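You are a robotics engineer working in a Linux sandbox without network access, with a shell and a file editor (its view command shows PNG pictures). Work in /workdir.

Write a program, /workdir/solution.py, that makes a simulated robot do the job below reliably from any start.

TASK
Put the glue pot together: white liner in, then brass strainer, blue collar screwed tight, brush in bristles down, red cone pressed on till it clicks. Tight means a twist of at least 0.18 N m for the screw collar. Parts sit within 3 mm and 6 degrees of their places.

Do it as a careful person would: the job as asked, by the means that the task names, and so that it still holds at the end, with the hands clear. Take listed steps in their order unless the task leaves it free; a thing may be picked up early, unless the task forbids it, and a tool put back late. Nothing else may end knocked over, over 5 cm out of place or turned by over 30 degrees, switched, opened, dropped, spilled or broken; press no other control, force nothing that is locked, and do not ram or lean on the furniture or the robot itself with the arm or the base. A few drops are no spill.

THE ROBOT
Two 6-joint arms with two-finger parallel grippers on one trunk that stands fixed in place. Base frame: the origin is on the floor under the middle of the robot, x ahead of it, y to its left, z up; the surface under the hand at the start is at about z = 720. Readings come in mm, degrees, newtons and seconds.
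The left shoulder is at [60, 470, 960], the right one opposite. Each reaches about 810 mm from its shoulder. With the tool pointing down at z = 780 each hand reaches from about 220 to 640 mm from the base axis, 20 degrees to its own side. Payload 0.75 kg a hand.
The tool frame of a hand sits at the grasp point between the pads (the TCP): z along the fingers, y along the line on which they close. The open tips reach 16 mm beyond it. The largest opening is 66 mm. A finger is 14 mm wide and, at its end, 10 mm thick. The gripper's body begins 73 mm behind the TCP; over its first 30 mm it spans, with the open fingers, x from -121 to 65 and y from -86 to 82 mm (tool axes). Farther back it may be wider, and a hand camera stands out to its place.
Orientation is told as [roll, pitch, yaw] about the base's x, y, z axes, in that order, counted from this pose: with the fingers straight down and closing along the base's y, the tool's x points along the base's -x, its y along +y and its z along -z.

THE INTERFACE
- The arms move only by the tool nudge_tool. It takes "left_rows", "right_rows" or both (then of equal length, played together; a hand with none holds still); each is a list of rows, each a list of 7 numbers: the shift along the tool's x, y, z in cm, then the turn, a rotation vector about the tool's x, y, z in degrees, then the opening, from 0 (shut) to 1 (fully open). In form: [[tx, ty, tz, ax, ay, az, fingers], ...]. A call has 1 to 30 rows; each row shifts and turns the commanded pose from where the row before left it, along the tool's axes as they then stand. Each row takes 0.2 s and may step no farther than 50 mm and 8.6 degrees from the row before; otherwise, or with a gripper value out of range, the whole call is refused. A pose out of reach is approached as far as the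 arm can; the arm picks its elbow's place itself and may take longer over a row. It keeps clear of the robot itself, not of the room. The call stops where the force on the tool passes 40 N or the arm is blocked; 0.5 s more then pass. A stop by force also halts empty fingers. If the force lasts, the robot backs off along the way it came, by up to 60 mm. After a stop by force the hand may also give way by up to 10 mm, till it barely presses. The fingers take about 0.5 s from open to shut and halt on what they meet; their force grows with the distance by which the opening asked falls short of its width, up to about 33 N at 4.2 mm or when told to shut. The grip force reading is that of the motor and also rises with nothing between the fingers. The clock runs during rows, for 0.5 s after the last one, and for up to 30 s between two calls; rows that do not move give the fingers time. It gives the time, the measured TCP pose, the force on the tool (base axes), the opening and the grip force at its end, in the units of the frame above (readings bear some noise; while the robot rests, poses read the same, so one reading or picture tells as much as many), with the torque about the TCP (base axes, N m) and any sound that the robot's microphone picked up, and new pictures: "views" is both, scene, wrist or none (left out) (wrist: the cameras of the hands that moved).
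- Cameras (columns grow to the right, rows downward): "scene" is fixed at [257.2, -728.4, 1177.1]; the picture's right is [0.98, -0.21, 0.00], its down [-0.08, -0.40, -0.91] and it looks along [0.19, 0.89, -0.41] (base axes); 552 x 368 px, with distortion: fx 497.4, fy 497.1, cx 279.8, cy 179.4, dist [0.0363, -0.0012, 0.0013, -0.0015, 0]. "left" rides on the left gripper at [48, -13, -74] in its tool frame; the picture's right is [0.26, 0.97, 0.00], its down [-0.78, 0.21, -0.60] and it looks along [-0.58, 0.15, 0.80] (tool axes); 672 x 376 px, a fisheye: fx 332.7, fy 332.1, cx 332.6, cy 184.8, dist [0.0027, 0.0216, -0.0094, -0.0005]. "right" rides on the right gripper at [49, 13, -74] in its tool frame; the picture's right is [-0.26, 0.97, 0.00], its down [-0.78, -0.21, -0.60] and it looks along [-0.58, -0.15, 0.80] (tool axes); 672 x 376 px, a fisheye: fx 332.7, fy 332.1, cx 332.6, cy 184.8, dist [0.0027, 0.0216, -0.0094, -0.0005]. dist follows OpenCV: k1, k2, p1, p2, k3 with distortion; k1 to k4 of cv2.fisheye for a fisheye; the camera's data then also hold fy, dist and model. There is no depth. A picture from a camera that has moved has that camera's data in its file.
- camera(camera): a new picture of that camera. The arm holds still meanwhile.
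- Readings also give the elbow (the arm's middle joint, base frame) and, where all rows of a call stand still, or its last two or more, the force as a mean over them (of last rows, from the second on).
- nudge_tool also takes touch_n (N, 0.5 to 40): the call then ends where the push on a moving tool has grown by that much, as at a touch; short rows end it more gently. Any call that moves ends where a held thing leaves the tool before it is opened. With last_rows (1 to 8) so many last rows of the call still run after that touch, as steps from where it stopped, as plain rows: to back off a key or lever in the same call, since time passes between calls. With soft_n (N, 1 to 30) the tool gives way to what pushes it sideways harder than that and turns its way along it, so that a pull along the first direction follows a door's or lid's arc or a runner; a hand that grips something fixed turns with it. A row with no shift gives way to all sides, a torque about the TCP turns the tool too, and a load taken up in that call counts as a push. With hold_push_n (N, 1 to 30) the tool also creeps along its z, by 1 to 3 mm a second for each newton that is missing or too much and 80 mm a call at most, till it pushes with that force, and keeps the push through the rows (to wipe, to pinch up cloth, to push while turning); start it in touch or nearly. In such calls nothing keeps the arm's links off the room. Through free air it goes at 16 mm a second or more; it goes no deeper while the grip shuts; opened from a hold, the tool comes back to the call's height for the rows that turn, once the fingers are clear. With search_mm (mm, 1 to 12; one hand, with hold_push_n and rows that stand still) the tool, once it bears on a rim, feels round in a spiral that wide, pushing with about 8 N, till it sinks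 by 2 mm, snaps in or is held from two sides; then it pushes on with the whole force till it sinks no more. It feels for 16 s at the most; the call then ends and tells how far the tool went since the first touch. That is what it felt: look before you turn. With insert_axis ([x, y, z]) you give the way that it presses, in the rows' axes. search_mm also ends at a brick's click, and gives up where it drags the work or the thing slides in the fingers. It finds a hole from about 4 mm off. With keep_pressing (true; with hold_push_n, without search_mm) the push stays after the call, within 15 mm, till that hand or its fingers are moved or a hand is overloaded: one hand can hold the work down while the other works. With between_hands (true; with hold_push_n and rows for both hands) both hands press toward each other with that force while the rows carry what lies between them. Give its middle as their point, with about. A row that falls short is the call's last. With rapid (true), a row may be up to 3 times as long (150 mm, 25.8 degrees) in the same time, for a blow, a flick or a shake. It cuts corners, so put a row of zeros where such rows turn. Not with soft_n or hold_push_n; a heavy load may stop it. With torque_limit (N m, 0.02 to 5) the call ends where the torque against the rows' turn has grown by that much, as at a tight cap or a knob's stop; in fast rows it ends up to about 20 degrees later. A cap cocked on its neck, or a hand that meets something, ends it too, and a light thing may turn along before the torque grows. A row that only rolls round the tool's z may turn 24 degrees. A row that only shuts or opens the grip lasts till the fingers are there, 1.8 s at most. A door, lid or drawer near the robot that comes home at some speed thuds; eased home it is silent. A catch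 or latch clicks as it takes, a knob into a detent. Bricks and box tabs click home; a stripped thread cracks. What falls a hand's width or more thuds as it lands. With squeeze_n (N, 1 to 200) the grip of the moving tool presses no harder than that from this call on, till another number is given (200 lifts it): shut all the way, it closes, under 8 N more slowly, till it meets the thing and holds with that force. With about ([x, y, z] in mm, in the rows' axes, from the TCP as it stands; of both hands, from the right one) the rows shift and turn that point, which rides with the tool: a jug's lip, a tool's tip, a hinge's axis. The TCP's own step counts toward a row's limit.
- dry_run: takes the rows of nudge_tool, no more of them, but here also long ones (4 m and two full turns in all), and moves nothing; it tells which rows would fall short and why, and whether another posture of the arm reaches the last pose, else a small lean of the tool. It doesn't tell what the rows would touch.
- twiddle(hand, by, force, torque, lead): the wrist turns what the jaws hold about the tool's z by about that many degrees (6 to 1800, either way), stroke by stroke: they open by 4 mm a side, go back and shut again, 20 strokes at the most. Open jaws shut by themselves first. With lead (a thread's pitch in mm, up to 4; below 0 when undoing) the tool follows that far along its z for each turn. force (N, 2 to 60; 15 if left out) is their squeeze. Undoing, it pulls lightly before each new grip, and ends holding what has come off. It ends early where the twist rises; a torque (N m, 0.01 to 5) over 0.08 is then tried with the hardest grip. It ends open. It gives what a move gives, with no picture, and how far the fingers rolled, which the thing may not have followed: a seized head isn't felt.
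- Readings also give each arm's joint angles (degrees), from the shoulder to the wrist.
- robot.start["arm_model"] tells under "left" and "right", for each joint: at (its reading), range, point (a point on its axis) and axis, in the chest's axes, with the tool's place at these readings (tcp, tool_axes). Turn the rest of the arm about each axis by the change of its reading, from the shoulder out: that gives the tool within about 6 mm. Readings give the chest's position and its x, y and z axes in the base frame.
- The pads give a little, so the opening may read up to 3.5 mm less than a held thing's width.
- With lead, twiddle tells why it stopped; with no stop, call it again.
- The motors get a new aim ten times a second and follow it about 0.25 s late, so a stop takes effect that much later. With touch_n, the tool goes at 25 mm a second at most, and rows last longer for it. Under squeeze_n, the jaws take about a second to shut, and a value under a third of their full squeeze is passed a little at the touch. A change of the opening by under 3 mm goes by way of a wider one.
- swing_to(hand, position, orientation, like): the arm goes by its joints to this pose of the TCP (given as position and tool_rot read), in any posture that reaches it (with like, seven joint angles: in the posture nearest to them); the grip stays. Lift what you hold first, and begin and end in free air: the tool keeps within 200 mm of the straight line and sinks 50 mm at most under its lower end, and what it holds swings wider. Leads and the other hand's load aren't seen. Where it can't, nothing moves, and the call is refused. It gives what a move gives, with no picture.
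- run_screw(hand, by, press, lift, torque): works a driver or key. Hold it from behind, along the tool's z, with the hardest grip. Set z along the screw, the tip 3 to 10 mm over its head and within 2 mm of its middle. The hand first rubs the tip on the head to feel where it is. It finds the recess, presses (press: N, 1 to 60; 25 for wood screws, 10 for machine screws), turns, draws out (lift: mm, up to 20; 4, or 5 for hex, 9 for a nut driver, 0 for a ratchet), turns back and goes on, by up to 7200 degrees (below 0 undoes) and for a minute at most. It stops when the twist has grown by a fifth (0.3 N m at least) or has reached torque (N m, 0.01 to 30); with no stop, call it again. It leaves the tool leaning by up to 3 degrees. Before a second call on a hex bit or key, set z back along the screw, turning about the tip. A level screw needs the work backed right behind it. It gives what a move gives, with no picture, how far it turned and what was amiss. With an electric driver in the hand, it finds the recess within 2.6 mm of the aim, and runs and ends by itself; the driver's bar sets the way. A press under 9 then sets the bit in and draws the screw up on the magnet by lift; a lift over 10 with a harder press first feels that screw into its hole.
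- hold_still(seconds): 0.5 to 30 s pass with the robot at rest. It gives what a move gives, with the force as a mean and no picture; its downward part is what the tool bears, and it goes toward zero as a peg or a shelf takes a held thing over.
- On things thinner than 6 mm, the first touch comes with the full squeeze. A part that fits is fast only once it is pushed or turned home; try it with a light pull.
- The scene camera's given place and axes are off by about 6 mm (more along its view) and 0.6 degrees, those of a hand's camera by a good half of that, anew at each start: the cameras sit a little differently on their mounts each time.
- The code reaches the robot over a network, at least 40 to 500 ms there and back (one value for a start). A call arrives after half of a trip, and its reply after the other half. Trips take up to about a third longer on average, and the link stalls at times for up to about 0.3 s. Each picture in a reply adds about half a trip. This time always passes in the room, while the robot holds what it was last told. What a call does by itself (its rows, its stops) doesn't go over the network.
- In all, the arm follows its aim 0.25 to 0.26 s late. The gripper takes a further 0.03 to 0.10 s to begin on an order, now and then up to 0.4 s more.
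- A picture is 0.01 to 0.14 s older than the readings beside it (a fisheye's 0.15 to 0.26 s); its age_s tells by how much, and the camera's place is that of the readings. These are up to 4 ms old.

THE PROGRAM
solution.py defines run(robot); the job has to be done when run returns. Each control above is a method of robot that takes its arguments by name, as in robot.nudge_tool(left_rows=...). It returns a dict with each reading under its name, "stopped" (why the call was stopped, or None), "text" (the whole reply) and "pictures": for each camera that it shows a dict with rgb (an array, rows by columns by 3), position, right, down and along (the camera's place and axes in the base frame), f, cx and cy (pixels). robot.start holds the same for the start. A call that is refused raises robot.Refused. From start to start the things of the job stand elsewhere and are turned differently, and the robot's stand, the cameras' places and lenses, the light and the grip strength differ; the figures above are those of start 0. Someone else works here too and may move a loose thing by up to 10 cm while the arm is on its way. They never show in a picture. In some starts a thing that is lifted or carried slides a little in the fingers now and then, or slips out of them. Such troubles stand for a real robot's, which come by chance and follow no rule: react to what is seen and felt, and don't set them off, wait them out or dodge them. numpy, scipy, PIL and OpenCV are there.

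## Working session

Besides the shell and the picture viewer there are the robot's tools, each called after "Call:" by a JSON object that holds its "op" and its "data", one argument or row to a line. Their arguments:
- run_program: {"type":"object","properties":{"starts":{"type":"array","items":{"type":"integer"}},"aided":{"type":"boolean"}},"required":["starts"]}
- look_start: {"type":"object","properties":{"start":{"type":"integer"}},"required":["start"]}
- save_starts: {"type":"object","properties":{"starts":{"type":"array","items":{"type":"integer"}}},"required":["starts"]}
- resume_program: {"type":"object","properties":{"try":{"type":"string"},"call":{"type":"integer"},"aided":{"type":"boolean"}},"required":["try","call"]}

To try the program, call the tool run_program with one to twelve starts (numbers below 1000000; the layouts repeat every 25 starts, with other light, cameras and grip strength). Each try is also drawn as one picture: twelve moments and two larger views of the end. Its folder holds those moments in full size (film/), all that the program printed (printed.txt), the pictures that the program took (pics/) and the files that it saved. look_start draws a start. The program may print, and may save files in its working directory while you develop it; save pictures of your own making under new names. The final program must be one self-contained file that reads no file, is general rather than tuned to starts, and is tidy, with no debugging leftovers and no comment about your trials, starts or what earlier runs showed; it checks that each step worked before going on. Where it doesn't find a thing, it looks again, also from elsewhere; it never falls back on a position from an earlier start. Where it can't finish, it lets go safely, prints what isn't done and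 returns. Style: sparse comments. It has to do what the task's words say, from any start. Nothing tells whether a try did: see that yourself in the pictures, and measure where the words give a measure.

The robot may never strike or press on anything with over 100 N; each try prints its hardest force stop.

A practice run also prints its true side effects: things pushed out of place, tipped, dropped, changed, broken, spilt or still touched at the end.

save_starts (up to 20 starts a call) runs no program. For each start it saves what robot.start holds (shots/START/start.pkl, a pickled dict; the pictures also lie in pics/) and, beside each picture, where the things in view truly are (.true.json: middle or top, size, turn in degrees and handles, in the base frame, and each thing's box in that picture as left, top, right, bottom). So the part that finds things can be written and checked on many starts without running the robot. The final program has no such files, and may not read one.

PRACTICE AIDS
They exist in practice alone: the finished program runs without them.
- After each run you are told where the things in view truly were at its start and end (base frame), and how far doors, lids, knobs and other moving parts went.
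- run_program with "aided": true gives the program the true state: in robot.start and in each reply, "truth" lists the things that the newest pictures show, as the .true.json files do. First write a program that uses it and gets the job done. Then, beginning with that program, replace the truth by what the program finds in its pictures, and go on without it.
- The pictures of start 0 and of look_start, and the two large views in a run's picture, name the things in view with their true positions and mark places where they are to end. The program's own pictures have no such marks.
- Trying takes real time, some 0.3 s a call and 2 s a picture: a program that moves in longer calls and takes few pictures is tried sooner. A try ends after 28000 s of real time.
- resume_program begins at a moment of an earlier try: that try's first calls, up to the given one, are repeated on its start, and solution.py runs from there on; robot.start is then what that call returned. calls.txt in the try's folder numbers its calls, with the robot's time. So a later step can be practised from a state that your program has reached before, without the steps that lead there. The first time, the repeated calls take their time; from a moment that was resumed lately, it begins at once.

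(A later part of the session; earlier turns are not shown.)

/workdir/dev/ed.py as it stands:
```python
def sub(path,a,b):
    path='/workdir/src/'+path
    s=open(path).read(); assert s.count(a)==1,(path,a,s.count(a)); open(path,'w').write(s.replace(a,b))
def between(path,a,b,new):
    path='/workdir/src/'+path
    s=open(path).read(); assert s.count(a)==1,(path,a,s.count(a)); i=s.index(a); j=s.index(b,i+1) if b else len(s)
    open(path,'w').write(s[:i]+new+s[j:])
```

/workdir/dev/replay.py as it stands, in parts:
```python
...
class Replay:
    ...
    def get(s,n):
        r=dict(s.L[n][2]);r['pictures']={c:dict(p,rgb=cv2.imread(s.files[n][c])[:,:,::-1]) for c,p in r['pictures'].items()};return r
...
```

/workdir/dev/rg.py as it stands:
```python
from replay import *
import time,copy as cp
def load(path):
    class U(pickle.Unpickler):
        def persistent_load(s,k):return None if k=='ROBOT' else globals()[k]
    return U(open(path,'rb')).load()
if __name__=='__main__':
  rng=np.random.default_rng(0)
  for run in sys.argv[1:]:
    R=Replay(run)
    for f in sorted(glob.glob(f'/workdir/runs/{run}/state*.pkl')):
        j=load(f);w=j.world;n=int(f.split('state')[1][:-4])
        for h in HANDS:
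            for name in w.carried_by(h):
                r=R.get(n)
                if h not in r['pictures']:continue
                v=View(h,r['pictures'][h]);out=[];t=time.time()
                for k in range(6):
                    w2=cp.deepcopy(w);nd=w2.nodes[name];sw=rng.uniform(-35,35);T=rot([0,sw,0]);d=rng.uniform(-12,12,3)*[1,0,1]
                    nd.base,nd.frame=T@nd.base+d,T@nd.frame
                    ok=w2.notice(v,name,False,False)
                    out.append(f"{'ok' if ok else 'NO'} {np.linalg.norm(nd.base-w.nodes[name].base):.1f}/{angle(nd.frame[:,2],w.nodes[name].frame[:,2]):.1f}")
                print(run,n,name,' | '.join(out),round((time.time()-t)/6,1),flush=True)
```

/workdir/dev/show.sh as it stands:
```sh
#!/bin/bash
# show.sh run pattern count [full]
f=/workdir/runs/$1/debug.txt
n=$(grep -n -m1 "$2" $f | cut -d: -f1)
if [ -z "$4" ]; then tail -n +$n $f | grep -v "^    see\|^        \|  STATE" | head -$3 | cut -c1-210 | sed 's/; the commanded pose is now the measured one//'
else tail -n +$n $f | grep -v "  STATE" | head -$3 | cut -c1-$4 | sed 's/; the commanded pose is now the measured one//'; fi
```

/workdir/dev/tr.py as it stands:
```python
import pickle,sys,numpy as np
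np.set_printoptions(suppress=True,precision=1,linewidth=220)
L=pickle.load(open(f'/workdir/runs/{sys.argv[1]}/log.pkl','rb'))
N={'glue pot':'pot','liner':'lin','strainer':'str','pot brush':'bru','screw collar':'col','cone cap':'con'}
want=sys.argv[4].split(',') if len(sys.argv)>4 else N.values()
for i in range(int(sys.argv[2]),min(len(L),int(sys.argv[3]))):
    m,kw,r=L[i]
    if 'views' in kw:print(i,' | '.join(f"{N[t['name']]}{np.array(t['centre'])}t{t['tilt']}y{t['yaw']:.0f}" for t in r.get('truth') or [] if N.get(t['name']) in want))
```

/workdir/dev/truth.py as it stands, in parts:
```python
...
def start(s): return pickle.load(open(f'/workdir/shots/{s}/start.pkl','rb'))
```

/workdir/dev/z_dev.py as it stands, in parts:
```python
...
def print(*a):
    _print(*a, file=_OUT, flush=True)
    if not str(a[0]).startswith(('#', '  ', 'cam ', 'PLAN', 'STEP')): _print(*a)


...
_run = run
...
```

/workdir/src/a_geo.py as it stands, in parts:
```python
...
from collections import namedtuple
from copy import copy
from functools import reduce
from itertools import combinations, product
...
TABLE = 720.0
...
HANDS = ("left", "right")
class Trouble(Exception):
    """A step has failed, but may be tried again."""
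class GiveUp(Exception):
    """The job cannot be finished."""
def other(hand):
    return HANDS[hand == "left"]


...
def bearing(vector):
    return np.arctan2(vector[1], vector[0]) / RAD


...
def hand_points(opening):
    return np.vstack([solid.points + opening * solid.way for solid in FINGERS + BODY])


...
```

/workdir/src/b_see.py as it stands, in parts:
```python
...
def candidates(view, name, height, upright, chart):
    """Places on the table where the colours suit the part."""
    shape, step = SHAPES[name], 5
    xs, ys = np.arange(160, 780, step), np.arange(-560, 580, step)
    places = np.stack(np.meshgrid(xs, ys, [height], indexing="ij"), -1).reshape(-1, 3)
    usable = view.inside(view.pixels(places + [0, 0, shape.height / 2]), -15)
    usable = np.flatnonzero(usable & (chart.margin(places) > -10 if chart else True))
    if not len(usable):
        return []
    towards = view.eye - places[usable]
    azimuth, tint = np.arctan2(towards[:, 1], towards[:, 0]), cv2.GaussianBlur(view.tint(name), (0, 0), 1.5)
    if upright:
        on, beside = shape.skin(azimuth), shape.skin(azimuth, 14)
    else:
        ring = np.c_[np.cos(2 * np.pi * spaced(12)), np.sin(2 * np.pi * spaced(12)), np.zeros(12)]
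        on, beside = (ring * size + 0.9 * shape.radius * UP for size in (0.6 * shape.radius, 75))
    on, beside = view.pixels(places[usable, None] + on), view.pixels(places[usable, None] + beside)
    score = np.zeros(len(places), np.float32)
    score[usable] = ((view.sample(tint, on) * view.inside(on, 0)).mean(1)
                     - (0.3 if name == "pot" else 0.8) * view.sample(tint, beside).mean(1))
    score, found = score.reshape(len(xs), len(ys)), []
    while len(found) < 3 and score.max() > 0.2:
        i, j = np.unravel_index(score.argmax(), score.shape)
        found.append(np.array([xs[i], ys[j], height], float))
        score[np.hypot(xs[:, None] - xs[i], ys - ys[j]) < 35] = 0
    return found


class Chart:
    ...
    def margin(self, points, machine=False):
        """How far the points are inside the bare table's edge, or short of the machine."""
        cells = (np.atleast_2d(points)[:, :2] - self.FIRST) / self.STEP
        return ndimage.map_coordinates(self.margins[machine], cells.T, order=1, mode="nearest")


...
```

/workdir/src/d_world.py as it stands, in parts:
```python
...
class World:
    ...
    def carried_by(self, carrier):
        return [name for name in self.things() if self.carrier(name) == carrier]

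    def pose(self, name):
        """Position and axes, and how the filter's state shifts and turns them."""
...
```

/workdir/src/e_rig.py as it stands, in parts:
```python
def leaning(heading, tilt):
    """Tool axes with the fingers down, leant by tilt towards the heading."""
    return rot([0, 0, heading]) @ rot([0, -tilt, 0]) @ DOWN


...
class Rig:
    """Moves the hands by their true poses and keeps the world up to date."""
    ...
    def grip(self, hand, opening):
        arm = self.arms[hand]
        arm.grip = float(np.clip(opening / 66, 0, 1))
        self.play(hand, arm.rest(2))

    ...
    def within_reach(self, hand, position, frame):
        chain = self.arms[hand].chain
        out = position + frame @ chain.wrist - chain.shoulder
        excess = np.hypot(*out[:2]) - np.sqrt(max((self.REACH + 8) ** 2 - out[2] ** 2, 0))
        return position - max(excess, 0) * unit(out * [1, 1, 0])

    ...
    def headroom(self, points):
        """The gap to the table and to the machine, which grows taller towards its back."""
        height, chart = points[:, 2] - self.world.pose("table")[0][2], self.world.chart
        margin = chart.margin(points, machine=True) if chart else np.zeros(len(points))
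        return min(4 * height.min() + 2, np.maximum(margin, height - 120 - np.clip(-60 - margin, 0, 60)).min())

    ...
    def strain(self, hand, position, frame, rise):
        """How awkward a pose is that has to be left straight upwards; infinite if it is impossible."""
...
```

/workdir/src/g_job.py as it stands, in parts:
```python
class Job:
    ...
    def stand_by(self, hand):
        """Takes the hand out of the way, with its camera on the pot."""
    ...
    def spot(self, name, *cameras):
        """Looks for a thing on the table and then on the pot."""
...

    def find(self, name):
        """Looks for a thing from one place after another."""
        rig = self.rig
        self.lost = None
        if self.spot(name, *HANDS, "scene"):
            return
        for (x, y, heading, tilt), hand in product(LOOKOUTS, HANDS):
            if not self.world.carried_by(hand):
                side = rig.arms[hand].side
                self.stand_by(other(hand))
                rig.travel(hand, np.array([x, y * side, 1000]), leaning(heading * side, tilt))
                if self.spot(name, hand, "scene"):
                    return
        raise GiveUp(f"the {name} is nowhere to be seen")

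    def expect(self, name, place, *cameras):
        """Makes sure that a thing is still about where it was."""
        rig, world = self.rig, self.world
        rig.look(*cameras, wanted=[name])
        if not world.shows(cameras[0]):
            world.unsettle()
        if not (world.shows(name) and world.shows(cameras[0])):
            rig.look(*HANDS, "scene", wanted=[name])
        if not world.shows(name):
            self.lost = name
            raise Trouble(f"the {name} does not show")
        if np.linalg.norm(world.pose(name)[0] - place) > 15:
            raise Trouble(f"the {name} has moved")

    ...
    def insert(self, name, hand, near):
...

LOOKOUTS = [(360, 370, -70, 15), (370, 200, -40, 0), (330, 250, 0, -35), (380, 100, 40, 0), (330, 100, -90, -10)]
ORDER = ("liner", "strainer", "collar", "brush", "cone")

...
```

Call:
{"op": "run_program", "data": {
  "starts": [10,15,17,19,21,22,23],
  "aided": true
}}

```text
start 10: the program ran to its end; ended at 501 s after 175 calls; force stops 0; side effects: none; picture: runs/024_start10/film.png
truly, at the start (base frame, mm): glue pot middle [415.0, 55.0, 759.0], turned -2.0 degrees; liner middle [417.0, 226.0, 755.0], turned 117.0 degrees; strainer middle [521.0, 180.0, 755.0], turned 134.0 degrees; pot brush middle [554.0, -132.0, 777.0], turned 132.0 degrees; screw collar middle [446.0, -150.0, 740.0], turned -42.0 degrees; cone cap middle [386.0, -61.0, 748.0], turned 29.0 degrees; gluer switch middle [632.0, 305.0, 831.0], turned to -45.0 degrees (shut -45.0, open 45.0); brush holder middle [542.0, 40.0, 749.0], turned -90.0 degrees; belt switch middle [632.0, 362.0, 831.0], turned to -45.0 degrees (shut -45.0, open 45.0); belt speed dial middle [632.0, 419.0, 831.0], turned to -45.0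 degrees (shut -45.0, open 45.0); heater switch middle [632.0, 476.0, 831.0], turned to -45.0 degrees (shut -45.0, open 45.0)
truly, at the end (base frame, mm): glue pot middle [415.0, 54.0, 759.0], turned -2.0 degrees; screw collar middle [415.0, 54.0, 810.0], turned -30.0 degrees; cone cap middle [415.0, 54.0, 849.0], turned 40.0 degrees; belt switch middle [632.0, 362.0, 831.0], turned to -45.0 degrees (shut -45.0, open 45.0); belt speed dial middle [632.0, 419.0, 831.0], turned to -45.0 degrees (shut -45.0, open 45.0); gluer switch middle [632.0, 305.0, 831.0], turned to -45.0 degrees (shut -45.0, open 45.0); heater switch middle [632.0, 476.0, 831.0], turned to -45.0 degrees (shut -45.0, open 45.0); temperature dial middle [632.0, 533.0, 831.0], turned to 0.0 degrees (shut -45.0, open 45.0)
truly, parts that move: gluer switch turns from -45 (shut) to 45 (open) degrees: -45 at the start, -45 to -45 on the way, -45 at the end; belt switch turns from -45 (shut) to 45 (open) degrees: -45 at the start, -45 to -45 on the way, -45 at the end; belt speed dial turns from -45 (shut) to 45 (open) degrees: -45 at the start, -45 to -45 on the way, -45 at the end; heater switch turns from -45 (shut) to 45 (open) degrees: -45 at the start, -45 to -45 on the way, -45 at the end; temperature dial turns from -45 (shut) to 45 (open) degrees: 0 at the start, 0 to 0 on the way, 0 at the end
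The glue pot is put together.
real 1037 cpu 96 calls 175

start 15: the program ran to its end; ended at 547 s after 190 calls; force stops 0; side effects: none; picture: runs/024_start15/film.png
truly, at the start (base frame, mm): glue pot middle [448.0, -17.0, 759.0], turned -88.0 degrees; liner middle [590.0, 127.0, 755.0], turned -74.0 degrees; strainer middle [438.0, 125.0, 755.0], turned 103.0 degrees; pot brush middle [476.0, -227.0, 777.0], turned -162.0 degrees; screw collar middle [417.0, -144.0, 740.0], turned -99.0 degrees; cone cap middle [600.0, -196.0, 748.0], turned 180.0 degrees; brush holder middle [592.0, -10.0, 749.0], turned -90.0 degrees
truly, at the end (base frame, mm): glue pot middle [437.0, -22.0, 759.0], turned -91.0 degrees; screw collar middle [437.0, -22.0, 810.0], turned 41.0 degrees; cone cap middle [437.0, -22.0, 849.0], turned -160.0 degrees; belt speed dial middle [682.0, 369.0, 831.0], turned to -45.0 degrees (shut -45.0, open 45.0); heater switch middle [682.0, 426.0, 831.0], turned to -45.0 degrees (shut -45.0, open 45.0); belt switch middle [682.0, 312.0, 831.0], turned to -45.0 degrees (shut -45.0, open 45.0); temperature dial middle [682.0, 483.0, 831.0], turned to 0.0 degrees (shut -45.0, open 45.0); gluer switch middle [682.0, 255.0, 831.0], turned to -45.0 degrees (shut -45.0, open 45.0)
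truly, parts that move: belt switch turns from -45 (shut) to 45 (open) degrees: -45 at the start, -45 to -45 on the way, -45 at the end; gluer switch turns from -45 (shut) to 45 (open) degrees: -45 at the start, -45 to -45 on the way, -45 at the end; belt speed dial turns from -45 (shut) to 45 (open) degrees: -45 at the start, -45 to -45 on the way, -45 at the end; heater switch turns from -45 (shut) to 45 (open) degrees: -45 at the start, -45 to -45 on the way, -45 at the end; temperature dial turns from -45 (shut) to 45 (open) degrees: 0 at the start, 0 to 0 on the way, 0 at the end
The glue pot is put together.
real 1053 cpu 101 calls 190

start 17: the program ran to its end; ended at 894 s after 276 calls; force stops 0; side effects: none; picture: runs/024_start17/film.png
truly, at the start (base frame, mm): glue pot middle [404.0, 51.0, 759.0], turned 147.0 degrees; liner middle [541.0, 160.0, 755.0], turned 2.0 degrees; strainer middle [479.0, 231.0, 755.0], turned 173.0 degrees; pot brush middle [483.0, -95.0, 777.0], turned 174.0 degrees; screw collar middle [378.0, -185.0, 740.0], turned 40.0 degrees; cone cap middle [529.0, -167.0, 748.0], turned 60.0 degrees; gluer switch middle [632.0, 305.0, 831.0], turned to -45.0 degrees (shut -45.0, open 45.0); belt switch middle [632.0, 362.0, 831.0], turned to -45.0 degrees (shut -45.0, open 45.0); belt speed dial middle [632.0, 419.0, 831.0], turned to -45.0 degrees (shut -45.0, open 45.0); brush holder middle [542.0, 40.0, 749.0], turned -90.0 degrees
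truly, at the end (base frame, mm): glue pot middle [406.0, 50.0, 759.0], turned 146.0 degrees; screw collar middle [406.0, 50.0, 810.0], turned 45.0 degrees; cone cap middle [406.0, 50.0, 849.0], turned 1.0 degrees; belt switch middle [632.0, 362.0, 831.0], turned to -45.0 degrees (shut -45.0, open 45.0); belt speed dial middle [632.0, 419.0, 831.0], turned to -45.0 degrees (shut -45.0, open 45.0); gluer switch middle [632.0, 305.0, 831.0], turned to -45.0 degrees (shut -45.0, open 45.0); heater switch middle [632.0, 476.0, 831.0], turned to -45.0 degrees (shut -45.0, open 45.0); temperature dial middle [632.0, 533.0, 831.0], turned to 0.0 degrees (shut -45.0, open 45.0)
truly, parts that move: gluer switch turns from -45 (shut) to 45 (open) degrees: -45 at the start, -45 to -45 on the way, -45 at the end; belt switch turns from -45 (shut) to 45 (open) degrees: -45 at the start, -45 to -45 on the way, -45 at the end; belt speed dial turns from -45 (shut) to 45 (open) degrees: -45 at the start, -45 to -45 on the way, -45 at the end; heater switch turns from -45 (shut) to 45 (open) degrees: -45 at the start, -45 to -45 on the way, -45 at the end; temperature dial turns from -45 (shut) to 45 (open) degrees: 0 at the start, 0 to 0 on the way, 0 at the end
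With the collar: the collar has moved.
With the cone: stopped in row 8 (right hand): the held thing left the tool; the commanded pose is now the measured one.
The glue pot is put together.
real 1748 cpu 223 calls 276

start 19: the program ran to its end; ended at 529 s after 189 calls; force stops 0; side effects: none; picture: runs/024_start19/film.png
truly, at the start (base frame, mm): glue pot middle [497.0, -56.0, 759.0], turned -83.0 degrees; liner middle [491.0, 95.0, 755.0], turned -174.0 degrees; strainer middle [537.0, 187.0, 755.0], turned 119.0 degrees; pot brush middle [641.0, -119.0, 777.0], turned -94.0 degrees; screw collar middle [522.0, -190.0, 740.0], turned -61.0 degrees; cone cap middle [630.0, -266.0, 748.0], turned -70.0 degrees
truly, at the end (base frame, mm): glue pot middle [485.0, -65.0, 759.0], turned -84.0 degrees; screw collar middle [485.0, -65.0, 810.0], turned -89.0 degrees; cone cap middle [485.0, -65.0, 849.0], turned -39.0 degrees; heater switch middle [732.0, 376.0, 831.0], turned to -45.0 degrees (shut -45.0, open 45.0); belt speed dial middle [732.0, 319.0, 831.0], turned to -45.0 degrees (shut -45.0, open 45.0); temperature dial middle [732.0, 433.0, 831.0], turned to 0.0 degrees (shut -45.0, open 45.0); belt switch middle [732.0, 262.0, 831.0], turned to -45.0 degrees (shut -45.0, open 45.0); gluer switch middle [732.0, 205.0, 831.0], turned to -45.0 degrees (shut -45.0, open 45.0)
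truly, parts that move: gluer switch turns from -45 (shut) to 45 (open) degrees: -45 at the start, -45 to -45 on the way, -45 at the end; belt switch turns from -45 (shut) to 45 (open) degrees: -45 at the start, -45 to -45 on the way, -45 at the end; belt speed dial turns from -45 (shut) to 45 (open) degrees: -45 at the start, -45 to -45 on the way, -45 at the end; heater switch turns from -45 (shut) to 45 (open) degrees: -45 at the start, -45 to -45 on the way, -45 at the end; temperature dial turns from -45 (shut) to 45 (open) degrees: 0 at the start, 0 to 0 on the way, 0 at the end
The glue pot is put together.
real 1047 cpu 101 calls 189

start 21: the program ran to its end; ended at 619 s after 210 calls; force stops 0; side effects: none; picture: runs/024_start21/film.png
truly, at the start (base frame, mm): glue pot middle [424.0, 27.0, 759.0], turned -89.0 degrees; liner middle [481.0, 216.0, 755.0], turned 94.0 degrees; strainer middle [366.0, 173.0, 755.0], turned -38.0 degrees; pot brush middle [528.0, -188.0, 777.0], turned 155.0 degrees; screw collar middle [395.0, -172.0, 740.0], turned -162.0 degrees; cone cap middle [538.0, 95.0, 748.0], turned -110.0 degrees; brush holder middle [542.0, -10.0, 749.0], turned -90.0 degrees; gluer switch middle [632.0, 255.0, 831.0], turned to -45.0 degrees (shut -45.0, open 45.0); belt switch middle [632.0, 312.0, 831.0], turned to -45.0 degrees (shut -45.0, open 45.0); belt speed dial middle [632.0, 369.0, 831.0], turned to -45.0 degrees (shut -45.0, open 45.0)
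truly, at the end (base frame, mm): glue pot middle [426.0, 26.0, 759.0], turned -90.0 degrees; screw collar middle [426.0, 26.0, 810.0], turned -160.0 degrees; cone cap middle [426.0, 26.0, 849.0], turned -112.0 degrees; belt speed dial middle [632.0, 369.0, 831.0], turned to -45.0 degrees (shut -45.0, open 45.0); heater switch middle [632.0, 426.0, 831.0], turned to -45.0 degrees (shut -45.0, open 45.0); belt switch middle [632.0, 312.0, 831.0], turned to -45.0 degrees (shut -45.0, open 45.0); temperature dial middle [632.0, 483.0, 831.0], turned to 0.0 degrees (shut -45.0, open 45.0); gluer switch middle [632.0, 255.0, 831.0], turned to -45.0 degrees (shut -45.0, open 45.0)
truly, parts that move: gluer switch turns from -45 (shut) to 45 (open) degrees: -45 at the start, -45 to -45 on the way, -45 at the end; belt switch turns from -45 (shut) to 45 (open) degrees: -45 at the start, -45 to -45 on the way, -45 at the end; belt speed dial turns from -45 (shut) to 45 (open) degrees: -45 at the start, -45 to -45 on the way, -45 at the end; heater switch turns from -45 (shut) to 45 (open) degrees: -45 at the start, -45 to -45 on the way, -45 at the end; temperature dial turns from -45 (shut) to 45 (open) degrees: 0 at the start, 0 to 0 on the way, 0 at the end
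The glue pot is put together.
real 1240 cpu 116 calls 210

start 22: the program ran to its end; ended at 510 s after 179 calls; force stops 0; side effects: none; picture: runs/024_start22/film.png
truly, at the start (base frame, mm): glue pot middle [383.0, 62.0, 759.0], turned -87.0 degrees; liner middle [341.0, 206.0, 755.0], turned -20.0 degrees; strainer middle [469.0, 296.0, 755.0], turned -73.0 degrees; pot brush middle [307.0, -46.0, 777.0], turned -176.0 degrees; screw collar middle [375.0, -101.0, 740.0], turned 179.0 degrees; cone cap middle [430.0, 178.0, 748.0], turned 120.0 degrees; gluer switch middle [582.0, 355.0, 831.0], turned to -45.0 degrees (shut -45.0, open 45.0); belt switch middle [582.0, 412.0, 831.0], turned to -45.0 degrees (shut -45.0, open 45.0); belt speed dial middle [582.0, 469.0, 831.0], turned to -45.0 degrees (shut -45.0, open 45.0); heater switch middle [582.0, 526.0, 831.0], turned to -45.0 degrees (shut -45.0, open 45.0); brush holder middle [492.0, 90.0, 749.0], turned -90.0 degrees; temperature dial middle [582.0, 583.0, 831.0], turned to 0.0 degrees (shut -45.0, open 45.0)
truly, at the end (base frame, mm): glue pot middle [388.0, 62.0, 759.0], turned -92.0 degrees; screw collar middle [388.0, 62.0, 810.0], turned 126.0 degrees; cone cap middle [388.0, 62.0, 849.0], turned 40.0 degrees; gluer switch middle [582.0, 355.0, 831.0], turned to -45.0 degrees (shut -45.0, open 45.0); belt switch middle [582.0, 412.0, 831.0], turned to -45.0 degrees (shut -45.0, open 45.0); belt speed dial middle [582.0, 469.0, 831.0], turned to -45.0 degrees (shut -45.0, open 45.0); heater switch middle [582.0, 526.0, 831.0], turned to -45.0 degrees (shut -45.0, open 45.0); temperature dial middle [582.0, 583.0, 831.0], turned to 0.0 degrees (shut -45.0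, open 45.0); brush holder middle [492.0, 90.0, 749.0], turned -90.0 degrees
truly, parts that move: gluer switch turns from -45 (shut) to 45 (open) degrees: -45 at the start, -45 to -45 on the way, -45 at the end; belt switch turns from -45 (shut) to 45 (open) degrees: -45 at the start, -45 to -45 on the way, -45 at the end; belt speed dial turns from -45 (shut) to 45 (open) degrees: -45 at the start, -45 to -45 on the way, -45 at the end; heater switch turns from -45 (shut) to 45 (open) degrees: -45 at the start, -45 to -45 on the way, -45 at the end; temperature dial turns from -45 (shut) to 45 (open) degrees: 0 at the start, 0 to 0 on the way, 0 at the end
The glue pot is put together.
real 1084 cpu 102 calls 179

start 23: the program ran to its end; ended at 495 s after 177 calls; force stops 0; side effects: none; picture: runs/024_start23/film.png
truly, at the start (base frame, mm): glue pot middle [362.0, -104.0, 759.0], turned 4.0 degrees; liner middle [306.0, 129.0, 755.0], turned 140.0 degrees; strainer middle [429.0, 44.0, 755.0], turned -106.0 degrees; pot brush middle [470.0, -278.0, 777.0], turned -54.0 degrees; screw collar middle [341.0, -264.0, 740.0], turned -38.0 degrees; cone cap middle [473.0, -186.0, 748.0], turned 178.0 degrees; brush holder middle [492.0, -60.0, 749.0], turned -90.0 degrees; gluer switch middle [582.0, 205.0, 831.0], turned to -45.0 degrees (shut -45.0, open 45.0); belt switch middle [582.0, 262.0, 831.0], turned to -45.0 degrees (shut -45.0, open 45.0); belt speed dial middle [582.0, 319.0, 831.0], turned to -45.0 degrees (shut -45.0, open 45.0); size 41 right insole middle [751.0, -463.0, 754.0]; heater switch middle [582.0, 376.0, 831.0], turned to -45.0 degrees (shut -45.0, open 45.0); size 41 right insole middle [757.0, -447.0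, 753.0]; size 41 right insole middle [755.0, -479.0, 756.0]
truly, at the end (base frame, mm): glue pot middle [363.0, -103.0, 759.0], turned 4.0 degrees; screw collar middle [363.0, -103.0, 810.0], turned -37.0 degrees; cone cap middle [363.0, -103.0, 849.0], turned -142.0 degrees; heater switch middle [582.0, 376.0, 831.0], turned to -45.0 degrees (shut -45.0, open 45.0); belt speed dial middle [582.0, 319.0, 831.0], turned to -45.0 degrees (shut -45.0, open 45.0); temperature dial middle [582.0, 433.0, 831.0], turned to 0.0 degrees (shut -45.0, open 45.0); belt switch middle [582.0, 262.0, 831.0], turned to -45.0 degrees (shut -45.0, open 45.0); gluer switch middle [582.0, 205.0, 831.0], turned to -45.0 degrees (shut -45.0, open 45.0); brush holder middle [492.0, -60.0, 749.0], turned -90.0 degrees
truly, parts that move: gluer switch turns from -45 (shut) to 45 (open) degrees: -45 at the start, -45 to -45 on the way, -45 at the end; belt switch turns from -45 (shut) to 45 (open) degrees: -45 at the start, -45 to -45 on the way, -45 at the end; belt speed dial turns from -45 (shut) to 45 (open) degrees: -45 at the start, -45 to -45 on the way, -45 at the end; heater switch turns from -45 (shut) to 45 (open) degrees: -45 at the start, -45 to -45 on the way, -45 at the end; temperature dial turns from -45 (shut) to 45 (open) degrees: 0 at the start, 0 to 0 on the way, 0 at the end
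With the liner: the liner has moved.
The glue pot is put together.
real 1014 cpu 110 calls 177
```

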